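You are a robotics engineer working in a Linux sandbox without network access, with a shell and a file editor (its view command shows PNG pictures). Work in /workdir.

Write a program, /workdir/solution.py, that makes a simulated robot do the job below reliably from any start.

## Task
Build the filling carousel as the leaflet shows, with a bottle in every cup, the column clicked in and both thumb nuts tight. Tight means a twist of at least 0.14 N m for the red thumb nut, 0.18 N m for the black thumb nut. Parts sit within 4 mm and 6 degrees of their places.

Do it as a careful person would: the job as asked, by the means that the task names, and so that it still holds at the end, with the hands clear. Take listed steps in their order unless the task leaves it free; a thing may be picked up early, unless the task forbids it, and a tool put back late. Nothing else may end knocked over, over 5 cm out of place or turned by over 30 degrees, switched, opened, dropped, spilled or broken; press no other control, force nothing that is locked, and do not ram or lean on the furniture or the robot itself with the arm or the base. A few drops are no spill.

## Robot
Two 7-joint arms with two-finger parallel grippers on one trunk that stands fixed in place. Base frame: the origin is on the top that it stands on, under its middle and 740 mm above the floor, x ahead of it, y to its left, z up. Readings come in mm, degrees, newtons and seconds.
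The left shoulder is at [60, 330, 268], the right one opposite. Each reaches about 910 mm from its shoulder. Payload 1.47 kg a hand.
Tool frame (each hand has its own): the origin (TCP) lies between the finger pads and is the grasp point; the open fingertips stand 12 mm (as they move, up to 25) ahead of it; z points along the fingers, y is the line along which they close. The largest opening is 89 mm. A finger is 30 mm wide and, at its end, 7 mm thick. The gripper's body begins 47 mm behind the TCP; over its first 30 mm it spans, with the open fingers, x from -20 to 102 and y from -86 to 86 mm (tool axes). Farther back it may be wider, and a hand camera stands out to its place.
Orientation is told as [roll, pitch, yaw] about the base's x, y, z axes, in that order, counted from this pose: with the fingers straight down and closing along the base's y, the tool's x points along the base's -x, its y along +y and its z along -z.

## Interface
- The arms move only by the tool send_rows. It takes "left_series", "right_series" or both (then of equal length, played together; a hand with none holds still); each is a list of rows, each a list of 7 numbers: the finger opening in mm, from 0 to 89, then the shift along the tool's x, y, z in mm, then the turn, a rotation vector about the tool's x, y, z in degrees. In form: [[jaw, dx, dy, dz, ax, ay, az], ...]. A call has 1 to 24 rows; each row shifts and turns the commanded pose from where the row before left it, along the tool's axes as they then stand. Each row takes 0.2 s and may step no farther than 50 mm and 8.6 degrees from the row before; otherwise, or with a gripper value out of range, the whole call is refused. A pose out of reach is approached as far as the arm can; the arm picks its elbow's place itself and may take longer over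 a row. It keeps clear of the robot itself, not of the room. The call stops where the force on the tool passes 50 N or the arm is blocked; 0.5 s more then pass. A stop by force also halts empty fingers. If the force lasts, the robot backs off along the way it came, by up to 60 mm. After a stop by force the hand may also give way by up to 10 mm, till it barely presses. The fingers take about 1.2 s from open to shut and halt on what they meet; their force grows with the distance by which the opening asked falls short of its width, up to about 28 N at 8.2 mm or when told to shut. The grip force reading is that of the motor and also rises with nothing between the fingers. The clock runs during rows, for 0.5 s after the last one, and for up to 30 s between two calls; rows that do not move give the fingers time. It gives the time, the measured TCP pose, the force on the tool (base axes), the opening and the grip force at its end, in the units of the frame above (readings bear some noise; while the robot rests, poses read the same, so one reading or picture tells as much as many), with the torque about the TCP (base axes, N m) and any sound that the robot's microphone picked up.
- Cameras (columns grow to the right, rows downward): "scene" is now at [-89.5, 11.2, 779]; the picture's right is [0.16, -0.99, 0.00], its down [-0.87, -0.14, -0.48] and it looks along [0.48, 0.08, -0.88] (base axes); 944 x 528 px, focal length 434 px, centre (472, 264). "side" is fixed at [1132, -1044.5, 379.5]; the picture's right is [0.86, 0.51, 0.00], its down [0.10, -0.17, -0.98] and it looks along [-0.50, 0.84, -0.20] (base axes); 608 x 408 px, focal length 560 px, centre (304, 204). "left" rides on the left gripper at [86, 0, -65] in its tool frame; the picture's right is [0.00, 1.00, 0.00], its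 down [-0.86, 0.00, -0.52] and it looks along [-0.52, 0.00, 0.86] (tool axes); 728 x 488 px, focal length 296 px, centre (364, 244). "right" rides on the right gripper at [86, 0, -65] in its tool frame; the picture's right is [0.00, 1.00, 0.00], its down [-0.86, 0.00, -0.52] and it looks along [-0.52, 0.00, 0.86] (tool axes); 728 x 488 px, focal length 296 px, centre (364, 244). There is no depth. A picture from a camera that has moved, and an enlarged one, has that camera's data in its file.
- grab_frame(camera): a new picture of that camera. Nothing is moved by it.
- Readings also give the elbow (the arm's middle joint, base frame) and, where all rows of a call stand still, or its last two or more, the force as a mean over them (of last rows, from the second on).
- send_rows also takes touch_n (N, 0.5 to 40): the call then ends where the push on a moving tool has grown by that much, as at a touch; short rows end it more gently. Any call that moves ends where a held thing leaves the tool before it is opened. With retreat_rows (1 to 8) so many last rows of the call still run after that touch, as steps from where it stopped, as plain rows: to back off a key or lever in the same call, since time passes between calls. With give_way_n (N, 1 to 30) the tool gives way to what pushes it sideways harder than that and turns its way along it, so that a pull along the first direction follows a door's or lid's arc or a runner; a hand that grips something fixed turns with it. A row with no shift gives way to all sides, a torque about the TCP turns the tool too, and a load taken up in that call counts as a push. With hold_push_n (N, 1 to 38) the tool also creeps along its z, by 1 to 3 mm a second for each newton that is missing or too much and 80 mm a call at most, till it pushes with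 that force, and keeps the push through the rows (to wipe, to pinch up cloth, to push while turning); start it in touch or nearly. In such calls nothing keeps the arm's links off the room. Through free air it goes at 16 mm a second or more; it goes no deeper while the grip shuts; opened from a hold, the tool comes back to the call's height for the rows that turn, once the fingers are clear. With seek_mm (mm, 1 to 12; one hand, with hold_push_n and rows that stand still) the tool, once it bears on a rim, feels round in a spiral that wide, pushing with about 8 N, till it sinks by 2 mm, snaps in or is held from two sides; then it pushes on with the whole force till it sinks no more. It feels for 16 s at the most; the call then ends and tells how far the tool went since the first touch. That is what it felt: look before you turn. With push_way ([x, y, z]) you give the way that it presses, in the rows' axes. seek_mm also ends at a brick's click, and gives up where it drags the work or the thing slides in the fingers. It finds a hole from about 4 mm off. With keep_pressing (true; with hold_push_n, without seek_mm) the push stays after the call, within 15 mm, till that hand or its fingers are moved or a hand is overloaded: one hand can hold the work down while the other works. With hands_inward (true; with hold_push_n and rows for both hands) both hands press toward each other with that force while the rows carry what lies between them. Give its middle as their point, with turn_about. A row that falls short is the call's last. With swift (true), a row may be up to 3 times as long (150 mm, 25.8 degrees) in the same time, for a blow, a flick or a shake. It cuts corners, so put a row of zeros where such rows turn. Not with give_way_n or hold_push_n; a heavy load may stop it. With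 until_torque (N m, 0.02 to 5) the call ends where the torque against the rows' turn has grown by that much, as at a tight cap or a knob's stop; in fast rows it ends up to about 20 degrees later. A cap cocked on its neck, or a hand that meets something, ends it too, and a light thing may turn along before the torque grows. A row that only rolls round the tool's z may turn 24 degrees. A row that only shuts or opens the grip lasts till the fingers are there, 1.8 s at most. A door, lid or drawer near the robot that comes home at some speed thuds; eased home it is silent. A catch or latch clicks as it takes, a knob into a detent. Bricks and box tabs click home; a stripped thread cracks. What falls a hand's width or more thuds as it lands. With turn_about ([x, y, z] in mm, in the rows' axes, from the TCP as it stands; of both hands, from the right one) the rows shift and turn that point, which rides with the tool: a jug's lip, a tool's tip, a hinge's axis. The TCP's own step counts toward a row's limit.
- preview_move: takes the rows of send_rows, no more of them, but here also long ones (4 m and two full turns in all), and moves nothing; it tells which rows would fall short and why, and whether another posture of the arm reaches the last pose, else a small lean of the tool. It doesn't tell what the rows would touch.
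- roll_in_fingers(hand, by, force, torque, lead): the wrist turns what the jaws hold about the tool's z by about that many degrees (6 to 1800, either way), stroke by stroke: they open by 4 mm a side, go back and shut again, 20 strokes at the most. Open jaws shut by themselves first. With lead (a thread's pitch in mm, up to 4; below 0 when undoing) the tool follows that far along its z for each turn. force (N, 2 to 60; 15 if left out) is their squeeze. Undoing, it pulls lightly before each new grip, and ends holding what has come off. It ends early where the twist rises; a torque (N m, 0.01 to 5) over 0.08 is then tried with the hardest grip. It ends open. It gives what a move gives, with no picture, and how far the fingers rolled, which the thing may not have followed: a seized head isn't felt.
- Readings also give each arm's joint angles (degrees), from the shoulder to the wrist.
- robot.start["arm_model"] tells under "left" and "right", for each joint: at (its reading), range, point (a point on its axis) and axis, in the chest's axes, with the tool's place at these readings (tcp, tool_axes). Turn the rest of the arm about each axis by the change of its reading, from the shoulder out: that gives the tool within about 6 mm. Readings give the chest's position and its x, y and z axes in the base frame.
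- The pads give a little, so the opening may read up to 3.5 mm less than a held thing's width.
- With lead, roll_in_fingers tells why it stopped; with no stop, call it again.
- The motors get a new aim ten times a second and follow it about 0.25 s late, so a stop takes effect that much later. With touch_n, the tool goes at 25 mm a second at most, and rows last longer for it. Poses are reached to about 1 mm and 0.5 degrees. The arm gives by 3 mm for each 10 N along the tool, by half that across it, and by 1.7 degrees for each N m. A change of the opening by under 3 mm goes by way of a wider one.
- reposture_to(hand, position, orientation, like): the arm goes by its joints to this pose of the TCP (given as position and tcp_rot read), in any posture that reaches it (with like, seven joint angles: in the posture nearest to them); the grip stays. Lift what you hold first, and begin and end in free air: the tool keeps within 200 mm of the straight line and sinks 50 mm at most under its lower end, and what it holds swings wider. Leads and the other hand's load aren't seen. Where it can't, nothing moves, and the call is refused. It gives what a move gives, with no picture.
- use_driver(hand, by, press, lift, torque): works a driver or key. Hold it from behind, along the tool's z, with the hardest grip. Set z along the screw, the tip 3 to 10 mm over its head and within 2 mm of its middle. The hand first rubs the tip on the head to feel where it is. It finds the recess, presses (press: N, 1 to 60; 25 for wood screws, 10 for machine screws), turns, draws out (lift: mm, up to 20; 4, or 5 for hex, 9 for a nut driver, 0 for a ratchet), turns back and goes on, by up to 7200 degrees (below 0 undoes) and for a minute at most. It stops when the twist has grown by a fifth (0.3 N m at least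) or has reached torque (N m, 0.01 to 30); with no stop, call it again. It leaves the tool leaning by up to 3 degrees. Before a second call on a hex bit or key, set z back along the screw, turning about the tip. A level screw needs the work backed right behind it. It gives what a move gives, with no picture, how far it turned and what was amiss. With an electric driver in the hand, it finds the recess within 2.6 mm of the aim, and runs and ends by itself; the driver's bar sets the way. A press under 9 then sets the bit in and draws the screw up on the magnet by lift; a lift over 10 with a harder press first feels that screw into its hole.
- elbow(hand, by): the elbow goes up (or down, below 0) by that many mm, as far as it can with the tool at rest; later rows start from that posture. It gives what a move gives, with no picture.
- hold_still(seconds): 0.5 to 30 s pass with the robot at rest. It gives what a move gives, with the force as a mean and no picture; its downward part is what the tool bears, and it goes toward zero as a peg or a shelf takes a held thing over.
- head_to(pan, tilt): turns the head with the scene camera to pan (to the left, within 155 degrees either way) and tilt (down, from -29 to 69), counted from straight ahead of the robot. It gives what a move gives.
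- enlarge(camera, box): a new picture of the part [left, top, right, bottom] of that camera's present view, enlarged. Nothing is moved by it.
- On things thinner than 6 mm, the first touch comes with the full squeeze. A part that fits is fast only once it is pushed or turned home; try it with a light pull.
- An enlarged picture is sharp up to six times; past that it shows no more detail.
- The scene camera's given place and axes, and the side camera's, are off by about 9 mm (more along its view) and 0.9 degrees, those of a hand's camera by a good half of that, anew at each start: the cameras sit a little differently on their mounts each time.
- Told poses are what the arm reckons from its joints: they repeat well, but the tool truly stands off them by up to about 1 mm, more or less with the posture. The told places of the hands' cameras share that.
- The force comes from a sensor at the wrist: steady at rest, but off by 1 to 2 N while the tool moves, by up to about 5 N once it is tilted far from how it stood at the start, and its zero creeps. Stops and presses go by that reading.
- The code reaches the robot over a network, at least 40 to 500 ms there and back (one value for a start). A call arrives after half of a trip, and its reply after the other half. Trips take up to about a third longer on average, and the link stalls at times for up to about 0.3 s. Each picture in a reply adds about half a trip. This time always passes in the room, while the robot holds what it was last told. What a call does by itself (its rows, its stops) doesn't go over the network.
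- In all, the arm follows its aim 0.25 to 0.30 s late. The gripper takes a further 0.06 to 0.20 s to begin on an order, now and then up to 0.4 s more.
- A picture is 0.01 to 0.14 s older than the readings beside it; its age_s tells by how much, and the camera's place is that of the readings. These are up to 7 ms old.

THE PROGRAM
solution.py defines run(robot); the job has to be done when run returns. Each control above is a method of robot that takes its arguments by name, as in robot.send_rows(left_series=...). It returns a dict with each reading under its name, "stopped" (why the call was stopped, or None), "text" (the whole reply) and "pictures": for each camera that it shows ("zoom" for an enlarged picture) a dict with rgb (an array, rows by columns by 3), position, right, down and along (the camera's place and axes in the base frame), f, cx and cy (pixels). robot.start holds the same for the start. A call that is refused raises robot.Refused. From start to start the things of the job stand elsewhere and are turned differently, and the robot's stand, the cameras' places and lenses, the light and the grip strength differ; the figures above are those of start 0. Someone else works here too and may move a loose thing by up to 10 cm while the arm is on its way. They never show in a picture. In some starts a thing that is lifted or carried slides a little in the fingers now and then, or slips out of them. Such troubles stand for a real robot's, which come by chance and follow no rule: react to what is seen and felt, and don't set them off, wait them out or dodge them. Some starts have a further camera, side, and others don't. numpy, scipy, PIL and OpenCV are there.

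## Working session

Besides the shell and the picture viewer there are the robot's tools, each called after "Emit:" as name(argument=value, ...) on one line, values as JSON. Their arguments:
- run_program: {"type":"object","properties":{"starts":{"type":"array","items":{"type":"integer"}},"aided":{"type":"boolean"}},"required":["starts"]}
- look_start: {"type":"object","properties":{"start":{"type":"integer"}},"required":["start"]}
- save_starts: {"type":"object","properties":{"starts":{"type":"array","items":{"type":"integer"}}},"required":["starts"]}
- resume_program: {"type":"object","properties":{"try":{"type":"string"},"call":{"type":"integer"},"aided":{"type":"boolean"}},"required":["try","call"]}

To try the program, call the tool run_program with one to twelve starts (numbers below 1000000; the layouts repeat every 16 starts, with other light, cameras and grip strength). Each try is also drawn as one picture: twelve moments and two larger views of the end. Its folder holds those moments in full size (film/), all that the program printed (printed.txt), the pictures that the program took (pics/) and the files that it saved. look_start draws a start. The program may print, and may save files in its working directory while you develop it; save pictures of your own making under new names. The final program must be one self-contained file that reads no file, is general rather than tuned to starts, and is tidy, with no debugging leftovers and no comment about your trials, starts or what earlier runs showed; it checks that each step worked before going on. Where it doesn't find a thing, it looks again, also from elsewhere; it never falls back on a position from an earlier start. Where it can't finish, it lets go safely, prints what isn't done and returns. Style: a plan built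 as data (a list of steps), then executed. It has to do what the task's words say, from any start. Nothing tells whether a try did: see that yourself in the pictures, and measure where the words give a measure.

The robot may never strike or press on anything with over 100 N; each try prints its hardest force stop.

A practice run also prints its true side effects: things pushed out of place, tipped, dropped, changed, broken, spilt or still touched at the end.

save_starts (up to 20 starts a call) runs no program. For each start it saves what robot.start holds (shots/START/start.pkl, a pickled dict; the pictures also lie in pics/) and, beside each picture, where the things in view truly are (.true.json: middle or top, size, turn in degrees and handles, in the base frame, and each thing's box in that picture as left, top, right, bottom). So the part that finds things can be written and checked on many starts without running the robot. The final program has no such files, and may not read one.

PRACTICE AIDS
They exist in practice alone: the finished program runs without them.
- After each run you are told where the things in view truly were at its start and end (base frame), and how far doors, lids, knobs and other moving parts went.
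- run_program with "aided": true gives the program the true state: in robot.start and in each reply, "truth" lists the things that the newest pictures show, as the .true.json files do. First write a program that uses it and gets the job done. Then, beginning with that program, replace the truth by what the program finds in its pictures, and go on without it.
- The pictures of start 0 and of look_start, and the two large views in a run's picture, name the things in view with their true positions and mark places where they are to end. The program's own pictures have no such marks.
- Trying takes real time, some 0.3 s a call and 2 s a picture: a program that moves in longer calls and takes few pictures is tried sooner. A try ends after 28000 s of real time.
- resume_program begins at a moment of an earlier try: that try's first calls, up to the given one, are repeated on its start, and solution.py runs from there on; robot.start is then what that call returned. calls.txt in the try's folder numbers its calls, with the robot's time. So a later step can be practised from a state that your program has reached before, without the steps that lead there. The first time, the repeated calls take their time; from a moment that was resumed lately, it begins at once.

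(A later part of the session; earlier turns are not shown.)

```bash
cd /workdir; cat src/f_hand.py
```

```text
# ---------------------------------------------------------------- moving a hand

WIDE = 89.0
TRAVEL_ROOM = 12.0
LINK_ROOM = 6.0
POST_ROOM = 22.0  # the robot keeps its grippers this far from its posts
CAMERA = pose((86, 0, -65), np.array([[0, 1, 0], [-0.8566, 0, -0.516], [-0.516, 0, 0.8566]]).T)


def upright(x, y, z, yaw):
    return tool_pose((x, y, z), (0, 0, yaw))


class Hand:
    def __init__(self, robot, side, scene):
        self.robot, self.side, self.scene = robot, side, scene
        self.sign = 1 if side == "left" else -1
        self.joints = Joints(robot.start, side)
        self.home = upright(400, 470 * self.sign, 300, 90 * self.sign)
        self.other = None
        self.camera = Camera(side)
        self.load = self.hold = self.grip = self.base = None
        self.tried = []
        self.read(robot.start)
        self.aim, self.jaw = self.at, WIDE

    def read(self, reply):
        self.at = tool_pose(reply[self.side + "_position"], reply[self.side + "_tcp_rot"])
        self.q = np.array(reply[self.side + "_joint angles"], float)
        self.width = float(reply[self.side + "_width"])
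        self.force = np.array(reply[self.side + "_force"], float)
        self.moment = np.array(reply[self.side + "_moment"], float)
        return reply

    def ask(self, control, **arguments):
        try:
            return getattr(self.robot, control)(**arguments)
        except self.robot.Refused as refusal:
            raise Trouble(f"{control} was refused ({refusal})")

    def call(self, control, **arguments):
        """Runs a control that takes this hand by name and may leave it anywhere."""
        reply = self.read(self.ask(control, hand=self.side, **arguments))
        self.aim = self.at
        return reply

    def series(self, poses):
        """The rows that take the hand from its aim through these poses."""
        rows = [[self.jaw, *difference(A, B).round(4).tolist()] for A, B in zip([self.aim, *poses], poses)]
        return {self.side + "_series": rows}

    def send(self, poses, **options):
        return self.read(self.ask("send_rows", **self.series(poses), **options))

    def check_reach(self, *goals):
        if "fall short" in self.ask("preview_move", **self.series(goals))["text"]:
            raise Trouble(f"the {self.side} arm would fall short")

    def move(self, *goals, step=45.0, swing=8.4, **options):
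        """Goes along straight lines through the goals; gives the last reply."""
        poses, last = [], self.aim
        for goal in goals:
            poses += [last] * bool(poses) + chain(last, [goal], step, swing)
            last = goal
        for first in range(0, len(poses), 24):
            part = poses[first:first + 24]
            reply = self.send(part, **options)
            off = difference(part[-1], self.at)
            strayed = np.linalg.norm(off[:3]) > 2.5 or np.linalg.norm(off[3:]) > 1.5
            self.aim = self.at if strayed or reply["stopped"] else nudge(part[-1], 0.25 * off)
            self.feel_load()
            if reply["stopped"]:
                break
        return reply

    def feel_load(self):
        """Makes sure that the fingers still hold what they took."""
        if self.load and self.width < self.grip.width - self.grip.give - 4:
            thing, self.load = self.load, None
            thing.pose = self.at @ self.hold
            raise Lost(f"the {thing.kind.name} slipped out of the fingers", thing)

    def go(self, *goals, **how):
        """A move that has to arrive."""
        reply = self.move(*goals, **how)
        if not reply["stopped"] and 2.5 < gap(self.at, goals[-1]) < 15:
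            reply = self.move(goals[-1], **how)
        if reply["stopped"] or gap(self.at, goals[-1]) > 4:
            raise Trouble(f"the {self.side} hand did not get there ({reply['stopped'] or 'out of reach'})")

    def open(self, opening):
        self.jaw = float(np.clip(opening, 0, WIDE))
        return self.send([self.aim])

    def look(self, box=None):
        """A picture from this hand, or of the part of its view that the box holds."""
        if self.load:
            self.load.pose = self.at @ self.hold
        reply = self.ask("enlarge", camera=self.side, box=box) if box else self.ask("grab_frame", camera=self.side)
        links = link_balls(*self.joints.forward(self.q)[1:])[:3]
        blockers = np.vstack([placed(self.at, finger_balls(self.width)), *links, self.other.body(), HEAD_POST])
        return View(reply["pictures"]["zoom" if box else self.side], self.camera, blockers)

    def box_round(self, at, radius):
        """The part of the picture that holds a ball, or None where that is nearly all of it."""
        whole = self.robot.start["pictures"][self.side]
        size = np.array(whole["rgb"].shape[1::-1])
        x, y, z = apply(inverse(nudge(self.at @ CAMERA, self.camera.mount)), at)
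        if z < 1.2 * radius:
            return None
        half = size / size[1] * max(whole["f"] * radius * (x * x + y * y + z * z) / z ** 3, size[1] / 8)
        if half[1] > 0.42 * size[1]:
            return None
        middle = np.clip(np.array([x, y]) / z * whole["f"] + (whole["cx"], whole["cy"]), half, size - half)
        return [int(round(v)) for v in (*(middle - half), *(middle + half))]

    # ---- room

    def body(self):
        T, points, axes = self.joints.forward(self.q)
        return np.vstack([*link_balls(points, axes), placed(T, hand_balls(round(self.width))[::4])])

    def tool_balls(self, opening=None, load=None, hold=None):
        """The hand, with what it holds or is to hold, in the tool's frame."""
        load, hold = (self.load, self.hold) if load is None else (load, hold)
        rows = hand_balls(round(max(self.width, self.jaw) if opening is None else opening))
        if load is None:
            return rows
        skin = apply(hold, load.kind.shape.skin)
        return np.vstack([rows, np.c_[skin, np.zeros(len(skin))]])

    def link_room(self, postures, tool):
        """The room of the links among the things, and of the arm to itself and to the other arm."""
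        fixed = np.vstack([self.other.body(), HEAD_POST])
        coarse = np.vstack([tool[tool[:, 3] > 10], tool[tool[:, 3] <= 10][::8]])
        gripper = tool[(tool[:, 3] > 0) & (tool[:, 0] < 30)]
        room, moving = 40.0, []
        for q in postures:
            T, points, axes = self.joints.forward(q)
            post, upper, fore, wrist = link_balls(points, axes)
            hand = placed(T, coarse)
            moving += [upper, fore, wrist]
            room = min(room, apart(np.vstack([upper, fore, wrist, hand]), fixed) - 15,
                       apart(np.vstack([fore, wrist, hand]), post), apart(np.vstack([wrist, hand]), upper),
                       apart(hand, fore), apart(placed(T, gripper), post[2:]) - POST_ROOM + LINK_ROOM)
        return min(room, float(self.scene.room(np.vstack(moving)).min()) - 6)

    def tool_room(self, poses, tool, skip=()):
        """The least room of the hand at each of these poses."""
        rows = np.vstack([placed(T, tool) for T in poses])
        return self.scene.room(rows, (self.load, *skip)).reshape(len(poses), -1).min(1)

    def passes(self, poses, postures, tool, skip=()):
        """Whether a way is free; near its ends it may be as tight as the ends themselves."""
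        rooms = self.tool_room(poses, tool, skip)
        places = np.array([T[:3, 3] for T in poses])
        need = np.full(len(poses), TRAVEL_ROOM)
        for end in (0, -1):
            need = np.minimum(need, rooms[end] - 1.5 + 0.1 * np.linalg.norm(places - places[end], axis=1))
        ends = self.link_room(postures[:1], tool)
        return (rooms >= need).all() and self.link_room(postures[::2] + postures[-1:], tool) >= min(LINK_ROOM, ends - 2)

    # ---- ways

    def line(self, q, goals, tool, skip=()):
        """The posture at the end of straight lines through the goals, or None where they are not free."""
        start = self.joints.forward(q)[0]
        poses = chain(start, goals, 18, 8)
        postures = self.joints.trace(q, poses)
        if postures and self.passes([start, *poses], [q, *postures], tool, skip):
            return postures[-1]
        return None

    def arches(self, start, goal):
        """Ways over the things between two poses, lowest first, turning either way round."""
        whole = rotation_vector(goal[:3, :3] @ start[:3, :3].T)
        spins = [0] if abs(whole[2]) < 30 else [0, -360 * np.sign(whole[2])]
        opening = np.array([400, 250 * self.sign, 0])
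        lowest = max(start[2, 3], goal[2, 3])
        for detour in (False, True):
            for height in lowest + np.array([0, 30, 60, 100, 150]):
                A, B = raised(start, height - start[2, 3]), raised(goal, height - goal[2, 3])
                for spin in spins:
                    middles = [pose(between(A, B, s)[:3, 3], (turn(Z, spin * s) @ between(A, B, s))[:3, :3]) for s in (1 / 3, 2 / 3)]
                    if detour:
                        middles = [pose((T[:3, 3] + opening + height * Z) / 2, T[:3, :3]) for T in middles]
                    way = [start, *([] if detour else [A]), *(middles if spin or detour else []), B, goal]
                    yield [T for before, T in zip(way, way[1:]) if np.abs(T - before).max() > 0.01] or [goal]

    def arch(self, q, goal, tool, then=(), skip=()):
        """The first free way of straight lines from q to the goal after which the arm can go on through then."""
        start = self.joints.forward(q)[0]
        for way in self.arches(start, goal):
            end = self.line(q, way, tool, skip)
            if end is not None and self.can_go_on(end, then, tool):
                return way
        return None

    def can_go_on(self, q, then, tool):
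        postures = self.joints.trace(q, chain(self.joints.forward(q)[0], then, 40, 8)) if then else [q]
        return bool(postures) and self.link_room([q, *postures[1::2], postures[-1]], tool) >= LINK_ROOM

    def postures(self, goal, tool, then=()):
        """The postures at the goal from which the arm can go on through then, best first."""
        def cost(q):
            return (-min(self.link_room([q], tool), 25) - 0.5 * min(self.joints.slack(q), 30)
                    + 0.04 * np.abs(q - self.q).sum() + 0.04 * abs(q[2]))
        return (q for q in sorted(self.joints.postures(goal), key=cost) if self.can_go_on(q, then, tool))

    def stops(self, q):
        """Runs of postures that lead from q out into the open: upward, outward, or to an upright upper arm."""
        T = self.joints.forward(q)[0]
        goals = [*(raised(T, max(height - T[2, 3], 30)) for height in (230, 330)), pose((400, 300 * self.sign, 320), T[:3, :3])]
        lifts = [v for v in (self.joints.solve(goal, q) for goal in goals) if v is not None and self.joints.slack(v) > 3]
        hub = q * (1, 0, 1, 0, 0, 0, 1) + (0, 0, 0, 100, 0, 80, 0)
        return [[], [hub], *[[v] for v in lifts], *[[v, hub] for v in lifts]]

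    def swing_way(self, q, tool):
        """Postures through which the joints can turn from where they are to q."""
        @lru_cache(maxsize=None)
        def free(a, b):
            postures = list(np.linspace(a, b, int(np.abs(np.subtract(a, b)).max() / 4) + 2))
            return self.passes([self.joints.forward(q)[0] for q in postures], postures, tool)

        ways = [[self.q, *a, *b[::-1], q] for a, b in itertools.product(self.stops(self.q), self.stops(q))]
        ways.sort(key=lambda way: np.abs(np.diff(way, axis=0)).sum() + 30 * len(way))
        return next((way[1:] for way in ways if all(free(tuple(a), tuple(b)) for a, b in zip(way, way[1:]))), None)

    def travel(self, goal, then=(), posture=None):
        """Takes the hand to the goal through free air, in a posture from which it can go on through then."""
        tool = self.tool_balls()
        near = gap(self.at, goal) < 150 and np.linalg.norm(difference(self.at, goal)[3:]) < 100
        way = self.arch(self.q, goal, tool, then) if self.load or (near and posture is None) else None
        if way:
            return self.go(*way, step=35 if self.load else 48)
        for q in itertools.chain([] if posture is None else [posture], self.postures(goal, tool, then)):
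            way = self.swing_way(q, tool)
            if way:
                return self.swing(way, goal)
        way = self.arch(self.q, goal, tool, then)
        if not way:
            raise Trouble(f"the {self.side} hand has no free way")
        self.go(*way)

    def swing(self, way, goal):
        """Turns the joints through these postures, in pieces short enough to stay on the checked way."""
        pieces = [q for a, b in zip([self.q, *way], way)
                  for q in np.linspace(a, b, int(np.abs((b - a) * (1, 1, 1, 1, 0.7, 0.7, 0.4)).max() / 50) + 2)[1:]]
        for q in pieces:
            T = goal if q is pieces[-1] else self.joints.forward(q)[0]
            reply = self.call("reposture_to", position=T[:3, 3].tolist(), orientation=tool_rot(T).tolist(), like=q.tolist())
            self.feel_load()
            if reply["stopped"] or gap(self.at, T) > 5:
                raise Trouble(f"the {self.side} arm did not get there ({reply['stopped'] or 'out of reach'})")
            self.aim = T

    def parked(self):
        return gap(self.at, self.home) < 20

    def park(self):
        if not self.parked():
            self.travel(self.home)
```

```bash
cd /workdir; cat src/g_find.py
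```

```text
# ---------------------------------------------------------------- finding things

TABLE = np.array([(70, -620), (660, 620)])
# hue and its leeway in degrees, least and most saturation, most brightness as a share of the table's
COLOURS = {"red": (0, 12, 0.4, 1, 9), "orange": (22, 12, 0.4, 1, 9), "yellow": (48, 16, 0.3, 1, 9),
           "green": (130, 35, 0.25, 1, 9), "teal": (180, 20, 0.25, 1, 9), "blue": (220, 15, 0.35, 1, 9),
           "purple": (270, 25, 0.25, 1, 9), "cream": (45, 25, 0.08, 0.55, 9), "black": (0, 180, 0, 0.45, 0.5),
           "metal": (0, 180, 0, 0.3, 9), "glass": (0, 180, 0, 0.3, 9)}
SURE, LIKELY = 0.55, 0.4


def calibrate(views):
    """Finds the base in views from several sides and, by it, how their camera sits; gives its pose, or None."""
    camera, shape = views[0].camera, BASE.shape
    spots = grid((280, -250), (620, 250), 5)
    camera.white = np.median(np.vstack([lookup(view.smooth, view.project(spots[view.shows(spots)])) for view in views]), axis=0)
    for view in views:
        for _, T in search([view], shape, [turn(Z, yaw) for yaw in range(0, 180, 4)], spots, 1):
            T = fit(views, shape, T, (20, 20, 0, 0, 0, 5), reaches=(16, 10, 6, 3), mount=True)
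            T = max((T, T @ turn(Z, 180)), key=lambda T: agreement(views, shape, T)[0])
            T = fit(views, shape, T, (20, 20, 0, 0, 0, 5), reaches=(4, 2, 1, 1), mount=True)
            if agreement(views, shape, T)[0] > SURE:
                return T
            camera.mount = np.zeros(6)
            for each in views:
                each.update()
    return None


def find_fixture(views, kind, low, high, hidden=None):
    """The pose of a large thing that stands on the table, about square to the robot, within these bounds."""
    found = search(views, kind.shape, [turn(Z, yaw) for yaw in np.arange(-12, 12.1, 1.5)], grid(low, high, 4), 3)
    poses = [fit(views, kind.shape, T, (15, 15, 0, 0, 0, 3), hidden, reaches=(8, 4, 2)) for _, T in found]
    return max(poses, key=lambda T: agreement(views, kind.shape, T, hidden)[0], default=None)


def tinted(view, kind, points):
    """Which of the points the view shows in the kind's colour."""
    hue, leeway, least, most, brightest = COLOURS[kind.colour]
    hues, saturations, values = view.tints(view.project(points))
    return (np.abs(wrap(hues - hue)) <= leeway) & (saturations >= least) & (saturations <= most) & (values < brightest)


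def colour_share(views, kind, T, hidden=None):
    """The share of the part's place in the views that has its colour."""
    points, right, count = apply(T, kind.shape.skin[::3]), 0, 0
    for view in views:
        seen = points[view.shows(points)]
        seen = seen[~hidden(seen, view.eye)] if hidden else seen
        if len(seen):
            right, count = right + tinted(view, kind, seen).sum(), count + len(seen)
    return right / max(count, 1)


def likeness(views, kind, T, hidden=None):
    """How much the views look like the part at this pose, and in how many whole views that place shows."""
    score, seen = agreement(views, kind.shape, T, hidden)
    return score * min(1.0, colour_share(views, kind, T, hidden) / (0.3 if kind is PIN else 0.5)), seen


def promising(views, kind, spots):
    """Which spots have the kind's colour, or for colourless kinds edges, close by in the views that show them."""
    reach = min(0.45 * kind.shape.radius, 25) if kind.colour not in ("glass", "metal") else 9
    round_about = np.vstack([np.zeros(3), *[apply(turn(Z, a), reach * X) for a in range(0, 360, 60)]])
    votes, shown = np.zeros(len(spots)), np.zeros(len(spots))
    for view in views:
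        seen = np.flatnonzero(view.shows(spots, margin=10))
        if len(seen):
            points = (spots[seen, None] + round_about).reshape(-1, 3)
            if kind.colour in ("glass", "metal"):
                hits = lookup(view.busy, view.project(points)) > 0.22
            else:
                hits = tinted(view, kind, points)
            votes[seen] += hits.reshape(len(seen), -1).sum(1) >= 2
            shown[seen] += 1
    return votes > (0.7 if kind.colour in ("glass", "metal") else 0.45) * shown


def settle(scene, views, kind, T, hidden=None, spread=(6, 6, 6, 8, 8, 8), reaches=(5, 3, 1.5, 0.8)):
    """The part's pose fitted to the views; a part that may well rest flat on a floor is taken to do so."""
    shape, spread = kind.shape, np.array(spread, float)
    T = fit(views, shape, T, spread, hidden, reaches)
    up = kind.ups[(kind.ups @ T[2, :3]).argmax()]
    if angle(T[2, :3], up) > np.clip(400 / shape.radius, 2, 14):
        return T
    flat = T @ shift(*shape.middle) @ least_turn(up, T[2, :3]) @ shift(*-shape.middle)
    sinks = apply(flat, shape.skin)[:, 2].min() - np.array([scene.floor(apply(T, shape.middle)[None])[0, 2], *kind.props])
    free = agreement(views, shape, T, hidden)[0]
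    for starts, upward in (([raised(flat, -sink) for sink in sinks if abs(sink) < 6], 0.05), ([flat], 1)):
        poses = [fit(views, shape, U, spread * (1, 1, upward, 0, 0, 1), hidden, reaches[-3:]) for U in starts]
        scores = [agreement(views, shape, U, hidden)[0] for U in poses]
        if max(scores, default=-1) > free - 0.07:
            return poses[np.argmax(scores)]
    return T


def overlaps(scene, kind, T, skip=()):
    """Whether a part at this pose would share room with a known thing, or hang in the air."""
    room = scene.point_room(apply(T, kind.shape.skin), skip)
    twin = any(np.linalg.norm(other.middle - apply(T, kind.shape.middle)) < 14 for other in scene.things
               if other not in skip and other.kind in PARTS)
    return twin or (room < -2).mean() > 0.1 or room.min() > 5


def colour_spot(scene, views, kind, spots):
    """The middle of the free place, at any height over the spots, that the most views show in the kind's colour."""
    points = np.vstack([spots[::2] + z * Z for z in range(3, 200, 5)])
    votes = np.sum([view.shows(points) & tinted(view, kind, points) for view in views], axis=0)
    points, votes = points[votes > 2], votes[votes > 2]
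    free = scene.point_room(points) > 2 if len(points) else np.zeros(0, bool)
    if not free.any():
        return []
    points = points[free][np.argsort(-votes[free])[:int(kind.shape.radius ** 2 / 12)]]
    near = cdist(points, points) < kind.shape.radius
    return [points[near[near.sum(1).argmax()]].mean(0)]


def any_attitude(scene, views, kind, middle, hidden):
    """The best poses, as (score, pose), of a part near this middle that may lean on anything or lie on anything."""
    shape, stances = kind.shape, kind.attitudes
    steps = np.arange(-3, 4) * min(shape.radius, 55) / 12
    spots = middle + np.array(list(itertools.product(steps, repeat=3)))
    near = best_views(views, spots[::7])
    scores = tally(near, shape, stances, spots, scale=45 / shape.radius)
    top, found = scores.max(1), []
    facing = stances[:, :3, :3] if kind.symmetry else stances[:, :3, [2, 2, 2]]
    while len(found) < 10 and top.max() > 0:
        best = top.argmax()
        top[np.einsum("nij,ij->n", facing, facing[best]) > 2.85] = 0
        T = fit(near, shape, shift(*spots[scores[best].argmax()]) @ stances[best], (6, 6, 6, 12, 12, 12), hidden, (8, 5, 3))
        T = settle(scene, near, kind, T, hidden)
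        found.append((likeness(near, kind, T, hidden)[0], T))
    return found


def detect(scene, views, kind, spots, count, skip=()):
    """Adds up to count parts of this kind that the views show at the spots to the scene, and gives them."""
    hidden, found = scene.hider(*skip), []
    for rest in kind.rests():
        lying = abs(rest[2, 2]) < 0.99
        period = 360 if lying else 360 / kind.symmetry if kind.symmetry else 1
        stances = [turn(Z, yaw) @ rest for yaw in np.arange(0, period, np.clip(260 / kind.shape.radius, 4, 15))]
        for floor in [*[spots + prop * Z for prop in kind.props], scene.floor(spots)]:
            sure = [T for score, T in found if score > SURE]
            if sum(all(gap(T, U) > 20 for U in sure[:k]) for k, T in enumerate(sure)) >= count:
                break
            middles = floor + apply(rest, kind.shape.middle)
            floor = floor[promising(views, kind, middles) & (scene.point_room(middles, skip) > 1)]
            for rough, T in search(views, kind.shape, stances, floor, count + 3, scene.hider(*skip, *(t for t in scene.things if t.kind is not LEAFLET))) if len(floor) else ():
                if rough > 0.1 and not any(np.linalg.norm(apply(T - U, kind.shape.middle)) < 25 and score > SURE for score, U in found):
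                    near = best_views(views, apply(T, kind.shape.skin[::5]))
                    T = settle(scene, near, kind, T, hidden)
                    if not overlaps(scene, kind, T, skip):
                        found.append((likeness(near, kind, T, hidden)[0], T))
    things = []
    for score, T in sorted(found, key=lambda pair: -pair[0]):
        if len(things) < count and score > LIKELY and not overlaps(scene, kind, T, skip):
            things.append(Thing(kind, T))
            scene.things.append(things[-1])
    return things


# ---------------------------------------------------------------- looking round

# standpoints of the left hand as (x, y, z, yaw); the right hand's are their mirror images
SIDE_VIEWS = [(440, 330, 300, 0), (400, 280, 300, 90), (520, 380, 300, 180), (330, 400, 300, 180), (330, 450, 300, 270)]
BASE_VIEWS = [(440, 0, 190, 270), (440, 0, 240, 180), (440, 0, 190, 90), (440, 0, 240, 0)]
OTHER_VIEWS = [(520, 430, 260, 0), (540, 180, 260, 45), (380, 180, 300, 135), (400, 480, 280, 200), (320, 360, 260, 160),
               (560, 300, 260, 225), (420, 330, 260, 280), (460, 60, 280, 200)]
UNSEEN = Kind("things not yet seen", Shape(block((600, 1200, 100), shift(400)), step=40))


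def tour(hand, standpoints, far=False):
    """Views from those of the standpoints that the hand can reach; with far, also enlarged ones of the distance."""
    height, width = hand.robot.start["pictures"][hand.side]["rgb"].shape[:2]
    views = []
    for x, y, z, yaw in standpoints:
        with suppress(Trouble):
            hand.travel(upright(x, y * hand.sign, z, yaw * hand.sign))
            views.append(hand.look())
            if far:
                views.append(hand.look([int(0.206 * width), 0, int(0.794 * width), int(0.588 * height)]))
    return views


def views_round(hand, point, radius, distance, yaws=(0, 90, 180, 270)):
    """Views of a ball from those sides that the hand can reach."""
    views = []
    if not hand.load:
        hand.open(WIDE)
    for yaw in yaws:
        T = upright(0, 0, 0, yaw * hand.sign)
        with suppress(Trouble):
            hand.travel(shift(*(point - apply(T @ CAMERA, distance * Z))) @ T)
            views.append(hand.look(hand.box_round(point, radius)))
    return views


def find_leaflet(robot):
    """The pose of the leaflet's stand, from the head's camera."""
    stances, picture = [turn(Z, yaw) for yaw in np.arange(-6, 6.1, 1.5)], robot.start["pictures"]["scene"]
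    for pan in (0, 15, -15):
        views = [View(picture, Camera("scene"))]
        for _, T in search(views, LEAFLET.shape, stances, grid((200, -170), (330, 170), 4), 1):
            T = fit(views, LEAFLET.shape, T, (20, 20, 0.5, 0.3, 0.3, 5), reaches=(10, 5, 3))
            if agreement(views, LEAFLET.shape, T)[0] > 0.5 * LIKELY:
                return T
        robot.head_to(pan=pan, tilt=62)
        picture = robot.grab_frame(camera="scene")["pictures"]["scene"]
    raise Trouble("the leaflet's stand was not found")


def meet_base(hand):
    """Finds the base with this hand, and gives the views that it took."""
    views = []
    for aside in (0, 70, -70):
        views += tour(hand, [(x, y + aside, z, yaw) for x, y, z, yaw in BASE_VIEWS])
        hand.base = calibrate(views) if views else None
        if hand.base is not None:
            return views
    raise Trouble("the base was not found")


def survey(scene, hands):
    """Looks over the table with both hands and enters all that stands there in the scene."""
    leaflet, unseen = Thing(LEAFLET, find_leaflet(hands[0].robot)), Thing(UNSEEN, np.eye(4))
    scene.things += [leaflet, unseen]
    for hand in hands:
        hand.go(raised(hand.at, max(300 - hand.at[2, 3], 5)))
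    sides, views = [], []
    for hand in hands:
        hand.other.park()
        sides.append(tour(hand, SIDE_VIEWS, far=True))
        views += sides[-1] + meet_base(hand)
    for view in views:
        view.update()
    scene.things.remove(unseen)
    scene.things.append(Thing(BASE, hands[1].base, built=True))
    leaflet.pose = fit(views, LEAFLET.shape, leaflet.pose, (15, 15, 0, 0, 0, 3), reaches=(12, 6, 3))
    for kind, hand, side in zip(TRAYS, hands, sides):
        near, far = sorted((130 * hand.sign, 450 * hand.sign))
        scene.things.append(Thing(kind, find_fixture(side[::2], kind, (370, near), (500, far), scene.hider())))
    detect(scene, views, COLUMN, apply(scene.one(TRAYS[1]).pose, grid((-140, -20), (-110, 20), 3)), 1)
    find_missing(scene, views, grid(*TABLE, 3))


def find_missing(scene, views, spots):
    for kind in PARTS:
        if len(scene.all(kind)) < kind.count:
            detect(scene, views, kind, spots, kind.count - len(scene.all(kind)))


def take_stock(scene, views, spots):
    """Brings the loose parts of the scene up to date with new views, and searches the spots for those that are missing."""
    for thing in scene.loose():
        near = best_views(views, apply(thing.pose, thing.kind.shape.skin[::5]), 4)
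        hidden = scene.hider(thing)
        if agreement(near, thing.kind.shape, thing.pose, hidden)[1] > 1.2:
            T = settle(scene, near, thing.kind, thing.pose, hidden, spread=(4, 4, 3, 4, 4, 5))
            if likeness(near, thing.kind, T, hidden)[0] > 0.9 * LIKELY:
                thing.pose = T
            else:
                scene.things.remove(thing)
    find_missing(scene, views, spots)


def look_round(scene, hands, point):
    """Looks from four sides at the part of the table round a point."""
    hand = hands[int(point[1] < 0)]
    hand.other.park()
    x, y = np.clip(point[:2], (330, -480), (560, 480))
    views = tour(hand, [(x, y * hand.sign, 270, yaw) for yaw in (0, 90, 180, 270)], far=True)
    if views:
        take_stock(scene, views, grid(np.maximum(point[:2] - 150, TABLE[0]), np.minimum(point[:2] + 150, TABLE[1]), 3))


def look_everywhere(scene, hands):
    """Looks over the whole table again, from other standpoints than the first time."""
    views = []
    for hand in hands:
        hand.other.park()
        views += tour(hand, OTHER_VIEWS, far=True)
    take_stock(scene, views, grid(*TABLE, 3))


def find_base_again(scene, hand):
    """Looks for the base round where it stood, and moves all that is built on it along."""
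    base = scene.one(BASE)
    hand.other.park()
    views = views_round(hand, base.middle, 250, 420)
    stances = [shift(*-base.pose[:3, 3]) @ base.pose @ turn(Z, yaw) for yaw in range(-45, 46, 3)]
    found = search(views, BASE.shape, stances, grid(base.pose[:2, 3] - 120, base.pose[:2, 3] + 120, 4), 4) if views else []
    poses = [fit(views, BASE.shape, T, (15, 15, 0, 0, 0, 4), reaches=(8, 4, 2, 1)) for _, T in found]
    T = max(poses, key=lambda T: agreement(views, BASE.shape, T)[0], default=None)
    if T is None or agreement(views, BASE.shape, T)[0] < 0.8 * LIKELY:
        raise Lost("the base was not found again", base)
    hand.other.base = T @ inverse(hand.base) @ hand.other.base
    hand.base = T
    scene.move_base(T)
```

```bash
cd /workdir; cat src/h_grasp.py src/j_plan.py
```

```text
# ---------------------------------------------------------------- choosing a grasp

PAD_HALF, PAD_LENGTH = 13.0, 32.0
STEEPEST = 68.0
PLAY = 3.5


@dataclass(eq=False)
class Family:
    """Tool poses in a part's frame that differ only by a shift, each with a cost for how poorly it holds."""
    grip: Grip
    tools: np.ndarray
    costs: np.ndarray


@dataclass(eq=False)
class Grasp:
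    """tool: the tool's pose in the part's frame. posture: that in which the arm comes up to the part."""
    grip: Grip
    tool: np.ndarray
    cost: float
    posture: np.ndarray


def placed_all(poses, rows):
    points = np.einsum("nij,kj->nki", poses[:, :3, :3], rows[:, :3]) + poses[:, None, :3, 3]
    return np.c_[points.reshape(-1, 3), np.tile(rows[:, 3], len(poses))]


@lru_cache(maxsize=None)
def family(kind, grip, azimuth, lean):
    """The ways to lay the pads on a grip from this direction without meeting the rest of the part."""
    length, tip = grip.high - grip.low, fingertip(grip.width)
    frame = shift(grip.x) @ turn(Z, azimuth)
    facing = turn(Y, lean) @ pose(axes=DOWN) @ shift(z=-tip)
    heights = np.arange(grip.low - 12.5, grip.high + 13, 1.5 if length < 30 else 5)
    tools = np.array([frame @ shift(x, 0, z) @ facing for x in np.arange(-20, 21, 4) for z in heights])
    backs = np.linalg.inv(tools)
    line = placed_all(backs, np.c_[apply(frame, np.outer(np.linspace(grip.low, grip.high, 41), Z)), np.zeros(41)]).reshape(len(tools), 41, 4)
    held = (np.abs(line[..., 0]) < PAD_HALF) & (line[..., 2] < tip) & (line[..., 2] > tip - PAD_LENGTH)
    overlap, full = held.mean(1) * length, min(length, 22)
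    centre = (line * held[..., None]).sum(1) / (held.sum(1)[:, None] + 1e-9)
    weight = np.linalg.norm(np.cross(backs[:, :3] @ np.r_[kind.shape.middle, 1] - centre[:, :3], backs[:, :3, 2]), axis=1)
    costs = (6 * np.maximum(1 - overlap / full, 0) + 0.1 * np.abs(centre[:, 0]) + 0.03 * weight + 0.03 * (tip - centre[:, 2])
             + 0.03 * np.abs(np.sin(np.radians(lean))) * np.linalg.norm(backs[:, :3] @ np.r_[kind.shape.middle, 1] - centre[:, :3], axis=1)
             + 2 * kind.grips.index(grip))
    keep = np.flatnonzero(overlap >= 0.45 * full)
    rows = placed_all(tools[keep], np.vstack([hand_balls(round(grip.width + 2 * k)) for k in (2, PLAY + 1)]))
    room = (kind.shape.distance(rows[:, :3]) - rows[:, 3]).reshape(len(keep), -1).min(1) if len(keep) else np.zeros(0)
    costs[keep] += 2 * np.maximum(1.5 - room, 0)
    keep = keep[room > 0.5]
    return Family(grip, tools[keep], costs[keep])


def directions(kind):
    for grip in kind.grips:
        period = 360 / (kind.symmetry or 360)
        for azimuth in np.arange(0, period, 360 / (grip.sides or 24)):
            for lean in range(-180, 180, 15):
                yield grip, float(azimuth + grip.phase), lean


def slant_cost(parts, tool):
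    """For each pose of the part, a cost for how far from straight down the tool then points."""
    _, roll, down = -(parts @ tool)[:, 2, :3].T
    slant = np.degrees(np.arccos(np.clip(down, -1, 1)))
    return np.where((slant < STEEPEST) & (np.abs(roll) < 0.5), (slant / 20) ** 1.5 + 3 * np.abs(roll), np.inf)


def crowding(scene, thing, parts, group):
    """For each pose of the part and each tool pose, a cost for how slanted the hand is and how little room it has."""
    slants = slant_cost(parts, group.tools[0])
    rows = np.vstack([hand_balls(round(group.grip.width + 2 * k))[::step] for k, step in ((0, 3), (PLAY, 1))])
    rows[:, 3] += np.where(rows[:, 3] > 8, 3, 0)
    costs = np.full((len(parts), len(group.tools)), np.inf)
    for k in np.flatnonzero(np.isfinite(slants)):
        tools = parts[k] @ group.tools
        coarse = scene.room(placed_all(tools, BODY_BALLS), [thing]).reshape(len(tools), -1).min(1)
        some = np.flatnonzero(coarse > 3)
        if len(some):
            room = scene.room(placed_all(tools[some], rows), [thing]).reshape(len(some), -1).min(1)
            costs[k, some] = np.where(room > 0.6, slants[k] + 2.5 / np.maximum(room, 0.6) + 10 / coarse[some], np.inf)
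    return costs


def stand_off(thing, T):
    """How far the tool has to go back from T for the fingertips to be well clear of the part."""
    return float(fingertip(20) - apply(inverse(T) @ thing.pose, thing.kind.shape.skin)[:, 2].min().clip(-20, 20) + 14)


def fetch_poses(thing, T):
    """From where the hand looks, from where it closes in, where it grips, and where it lifts the part to."""
    back = stand_off(thing, T)
    return [backed(T, back + 45), backed(T, back), T, raised(T, 40)]


def set_poses(T, rise):
    """From where the hand lowers the part, where it lets go, and where it backs off to."""
    return [raised(T, rise + 25), T, backed(T, 60)]


def posture_for(hand, thing, grip, poses, reach=False):
    """A posture at the first of the poses from which the arm can go through the others, or None.

    With reach, the arm must also have a way to it from where it is.
    """
    tool = hand_balls(round(grip.width + 2 * PLAY))
    if hand.tool_room(chain(poses[0], poses[1:], 8, 8), tool, [thing]).min() < 0.5:
        return None
    postures = itertools.islice(hand.postures(poses[0], tool, poses[1:]), 3)
    return next((q for q in postures if not reach or hand.swing_way(q, tool)), None)


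def pose_costs(hand, thing, parts, group):
    """The crowding, and more where the hand has to turn far or has been before in this step."""
    tools = parts @ group.tools[len(group.tools) // 2]
    costs = 0.3 * (1 - tools[:, :3, 0] @ hand.at[:3, 0])
    for T in hand.tried:
        alike = np.einsum("nij,ij->n", tools[:, :3, :3], T[:3, :3]) > 2.8
        costs += 2.5 * alike * (np.linalg.norm(tools[:, :3, 3] - T[:3, 3], axis=1) < 60)
    return crowding(hand.scene, thing, parts, group) + costs[:, None]


def choose_grasp(hand, thing, ends, rise, suits=lambda grip, tools: True):
    """The best grasp with which this hand can take the thing and lower it by rise into one of the ends, or None.

    suits tells of a grip and tool poses in the part's frame which of them will do.
    """
    kind, ends = thing.kind, np.reshape(ends, (-1, 4, 4))
    level = np.eye(4) if kind.symmetry else turn(Z, np.degrees(np.arctan2(thing.pose[2, 1], thing.pose[2, 0])))
    starts = np.array([thing.pose @ level @ T for T in kind.turns()])
    ranked = []
    for grip, azimuth, lean in directions(kind):
        tool = turn(Z, azimuth) @ turn(Y, lean) @ pose(axes=DOWN)
        least = slant_cost(starts, tool).min() + slant_cost(ends, tool).min(initial=np.inf) + 2 * kind.grips.index(grip)
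        if np.isfinite(least) and suits(grip, tool):
            ranked.append((least, (grip, azimuth, lean)))
    best = None
    for least, direction in sorted(ranked, key=lambda entry: entry[0]):
        if best and least + 3 >= best.cost:
            break
        group = family(kind, *direction)
        keep = np.broadcast_to(suits(group.grip, group.tools), group.costs.shape)
        if keep.any():
            best = best_of_family(hand, thing, Family(group.grip, group.tools[keep], group.costs[keep]), starts, ends, rise, best)
    return best


def best_of_family(hand, thing, group, starts, ends, rise, best):
    takes = pose_costs(hand, thing, starts, group)
    leaves = pose_costs(hand, thing, ends, group) if np.isfinite(takes).any() else takes
    while True:
        total = group.costs + takes.min(0) + leaves.min(0)
        k = total.argmin()
        if total[k] >= (best.cost if best else np.inf):
            return best
        i, j = takes[:, k].argmin(), leaves[:, k].argmin()
        q = posture_for(hand, thing, group.grip, fetch_poses(thing, starts[i] @ group.tools[k]), reach=True)
        if q is None:
            takes[i] = np.inf
        elif posture_for(hand, thing, group.grip, set_poses(ends[j] @ group.tools[k], rise)) is None:
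            leaves[j] = np.inf
        else:
            return Grasp(group.grip, inverse(thing.pose) @ starts[i] @ group.tools[k], total[k], q)


def choose_end(hand, ends, rise):
    """The one of the ends into which the hand can best lower what it holds, or None."""
    ends, tool = np.reshape(ends, (-1, 4, 4)), inverse(hand.hold)
    if not hand.load.kind.symmetry:
        ends = ends @ turn(Z, -np.degrees(np.arctan2(-tool[0, 1], tool[1, 1])))
    costs = pose_costs(hand, hand.load, ends, Family(hand.grip, tool[None], np.zeros(1)))[:, 0]
    for k in np.argsort(costs)[:np.isfinite(costs).sum()]:
        if posture_for(hand, hand.load, hand.grip, set_poses(ends[k] @ tool, rise)) is not None:
            return ends[k]
    return None


def free_spots(hand, thing):
    """A few flat and open spots that are handy for this hand and near the thing."""
    scene, radius = hand.scene, thing.kind.shape.radius
    spots = scene.floor(grid((340, -480), (580, 480), 12))
    rings = [apply(turn(Z, a), reach * X) for a in range(0, 360, 30) for reach in (radius / 2, radius + 8)]
    flat = np.all([(np.abs(scene.floor(spots + ring)[:, 2] - spots[:, 2]) < 1) & (scene.point_room(spots + ring + 3 * Z, [thing]) > 2.5)
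                   for ring in rings], axis=0)
    room = np.min([scene.point_room(spots + ring + 45 * Z, [thing]) for ring in rings], axis=0)
    costs = 0.02 * np.linalg.norm(spots - thing.middle, axis=1) + 0.03 * np.linalg.norm(spots - (450, 230 * hand.sign, 0), axis=1) - room / 2
    costs[~flat | (spots[:, 2] > 5)] = np.inf
    for _ in range(2):
        if np.isfinite(costs.min()):
            best = spots[costs.argmin()]
            costs[np.linalg.norm(spots - best, axis=1) < 70] = np.inf
            yield best


def rest_ends(hand, thing, rest):
    """The poses in which a part can take this rest at a free spot."""
    spins = [np.eye(4)] if abs(rest[2, 2]) > 0.99 else thing.kind.turns()[::1 if thing.kind.symmetry else 12]
    return [shift(*spot) @ turn(Z, yaw) @ rest @ spin for spot in free_spots(hand, thing) for yaw in range(0, 360, 30) for spin in spins]


# ---------------------------------------------------------------- the plan

def make_plan():
    return [
        Step(insert, RING, BASE, STUD @ shift(z=PLATE_TOP), rise=43, drop=2),
        Step(insert, TURNTABLE, BASE, STUD @ shift(z=19), rise=41),
        Step(screw, RED_NUT, BASE, STUD @ shift(z=50), rise=9, twist=0.14),
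        Step(lock, PIN, BASE, PIN_HOLE @ shift(z=3.5), rise=22),
        *[Step(insert, BOTTLE, TURNTABLE, cup, rise=19) for cup in CUPS],
        Step(click, COLUMN, BASE, SOCKET @ shift(z=15), rise=30),
        Step(insert, TUBE, COLUMN, shift(z=34.3), rise=112),
        Step(insert, ARM, COLUMN, shift(z=104.4), rise=42),
        Step(screw, BLACK_NUT, COLUMN, shift(z=134.5), rise=9, twist=0.18),
        Step(insert, FUNNEL, ARM, ARM_HOLE @ shift(z=-15.3), rise=28),
        Step(insert, STRAINER, FUNNEL, shift(z=52), rise=7),
        Step(insert, LID, STRAINER, shift(z=12), rise=7),
    ]


def run(robot):
    scene = Scene()
    left, right = hands = Hand(robot, "left", scene), Hand(robot, "right", scene)
    left.other, right.other = right, left
    plan = make_plan()
    try:
        survey(scene, hands)
        for _ in range(3):
            open_steps = [step for step in plan if not step.part]
            for step in open_steps:
                carry_out(scene, hands, step)
            if open_steps:
                inspect(scene, hands, plan)
    except Trouble as trouble:
        print(f"Giving up: {trouble}")
    leave(hands)
    undone = [step.kind.name for step in plan if not step.part]
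    print("Not done: " + ", ".join(undone) if undone else "The carousel is built.")
```

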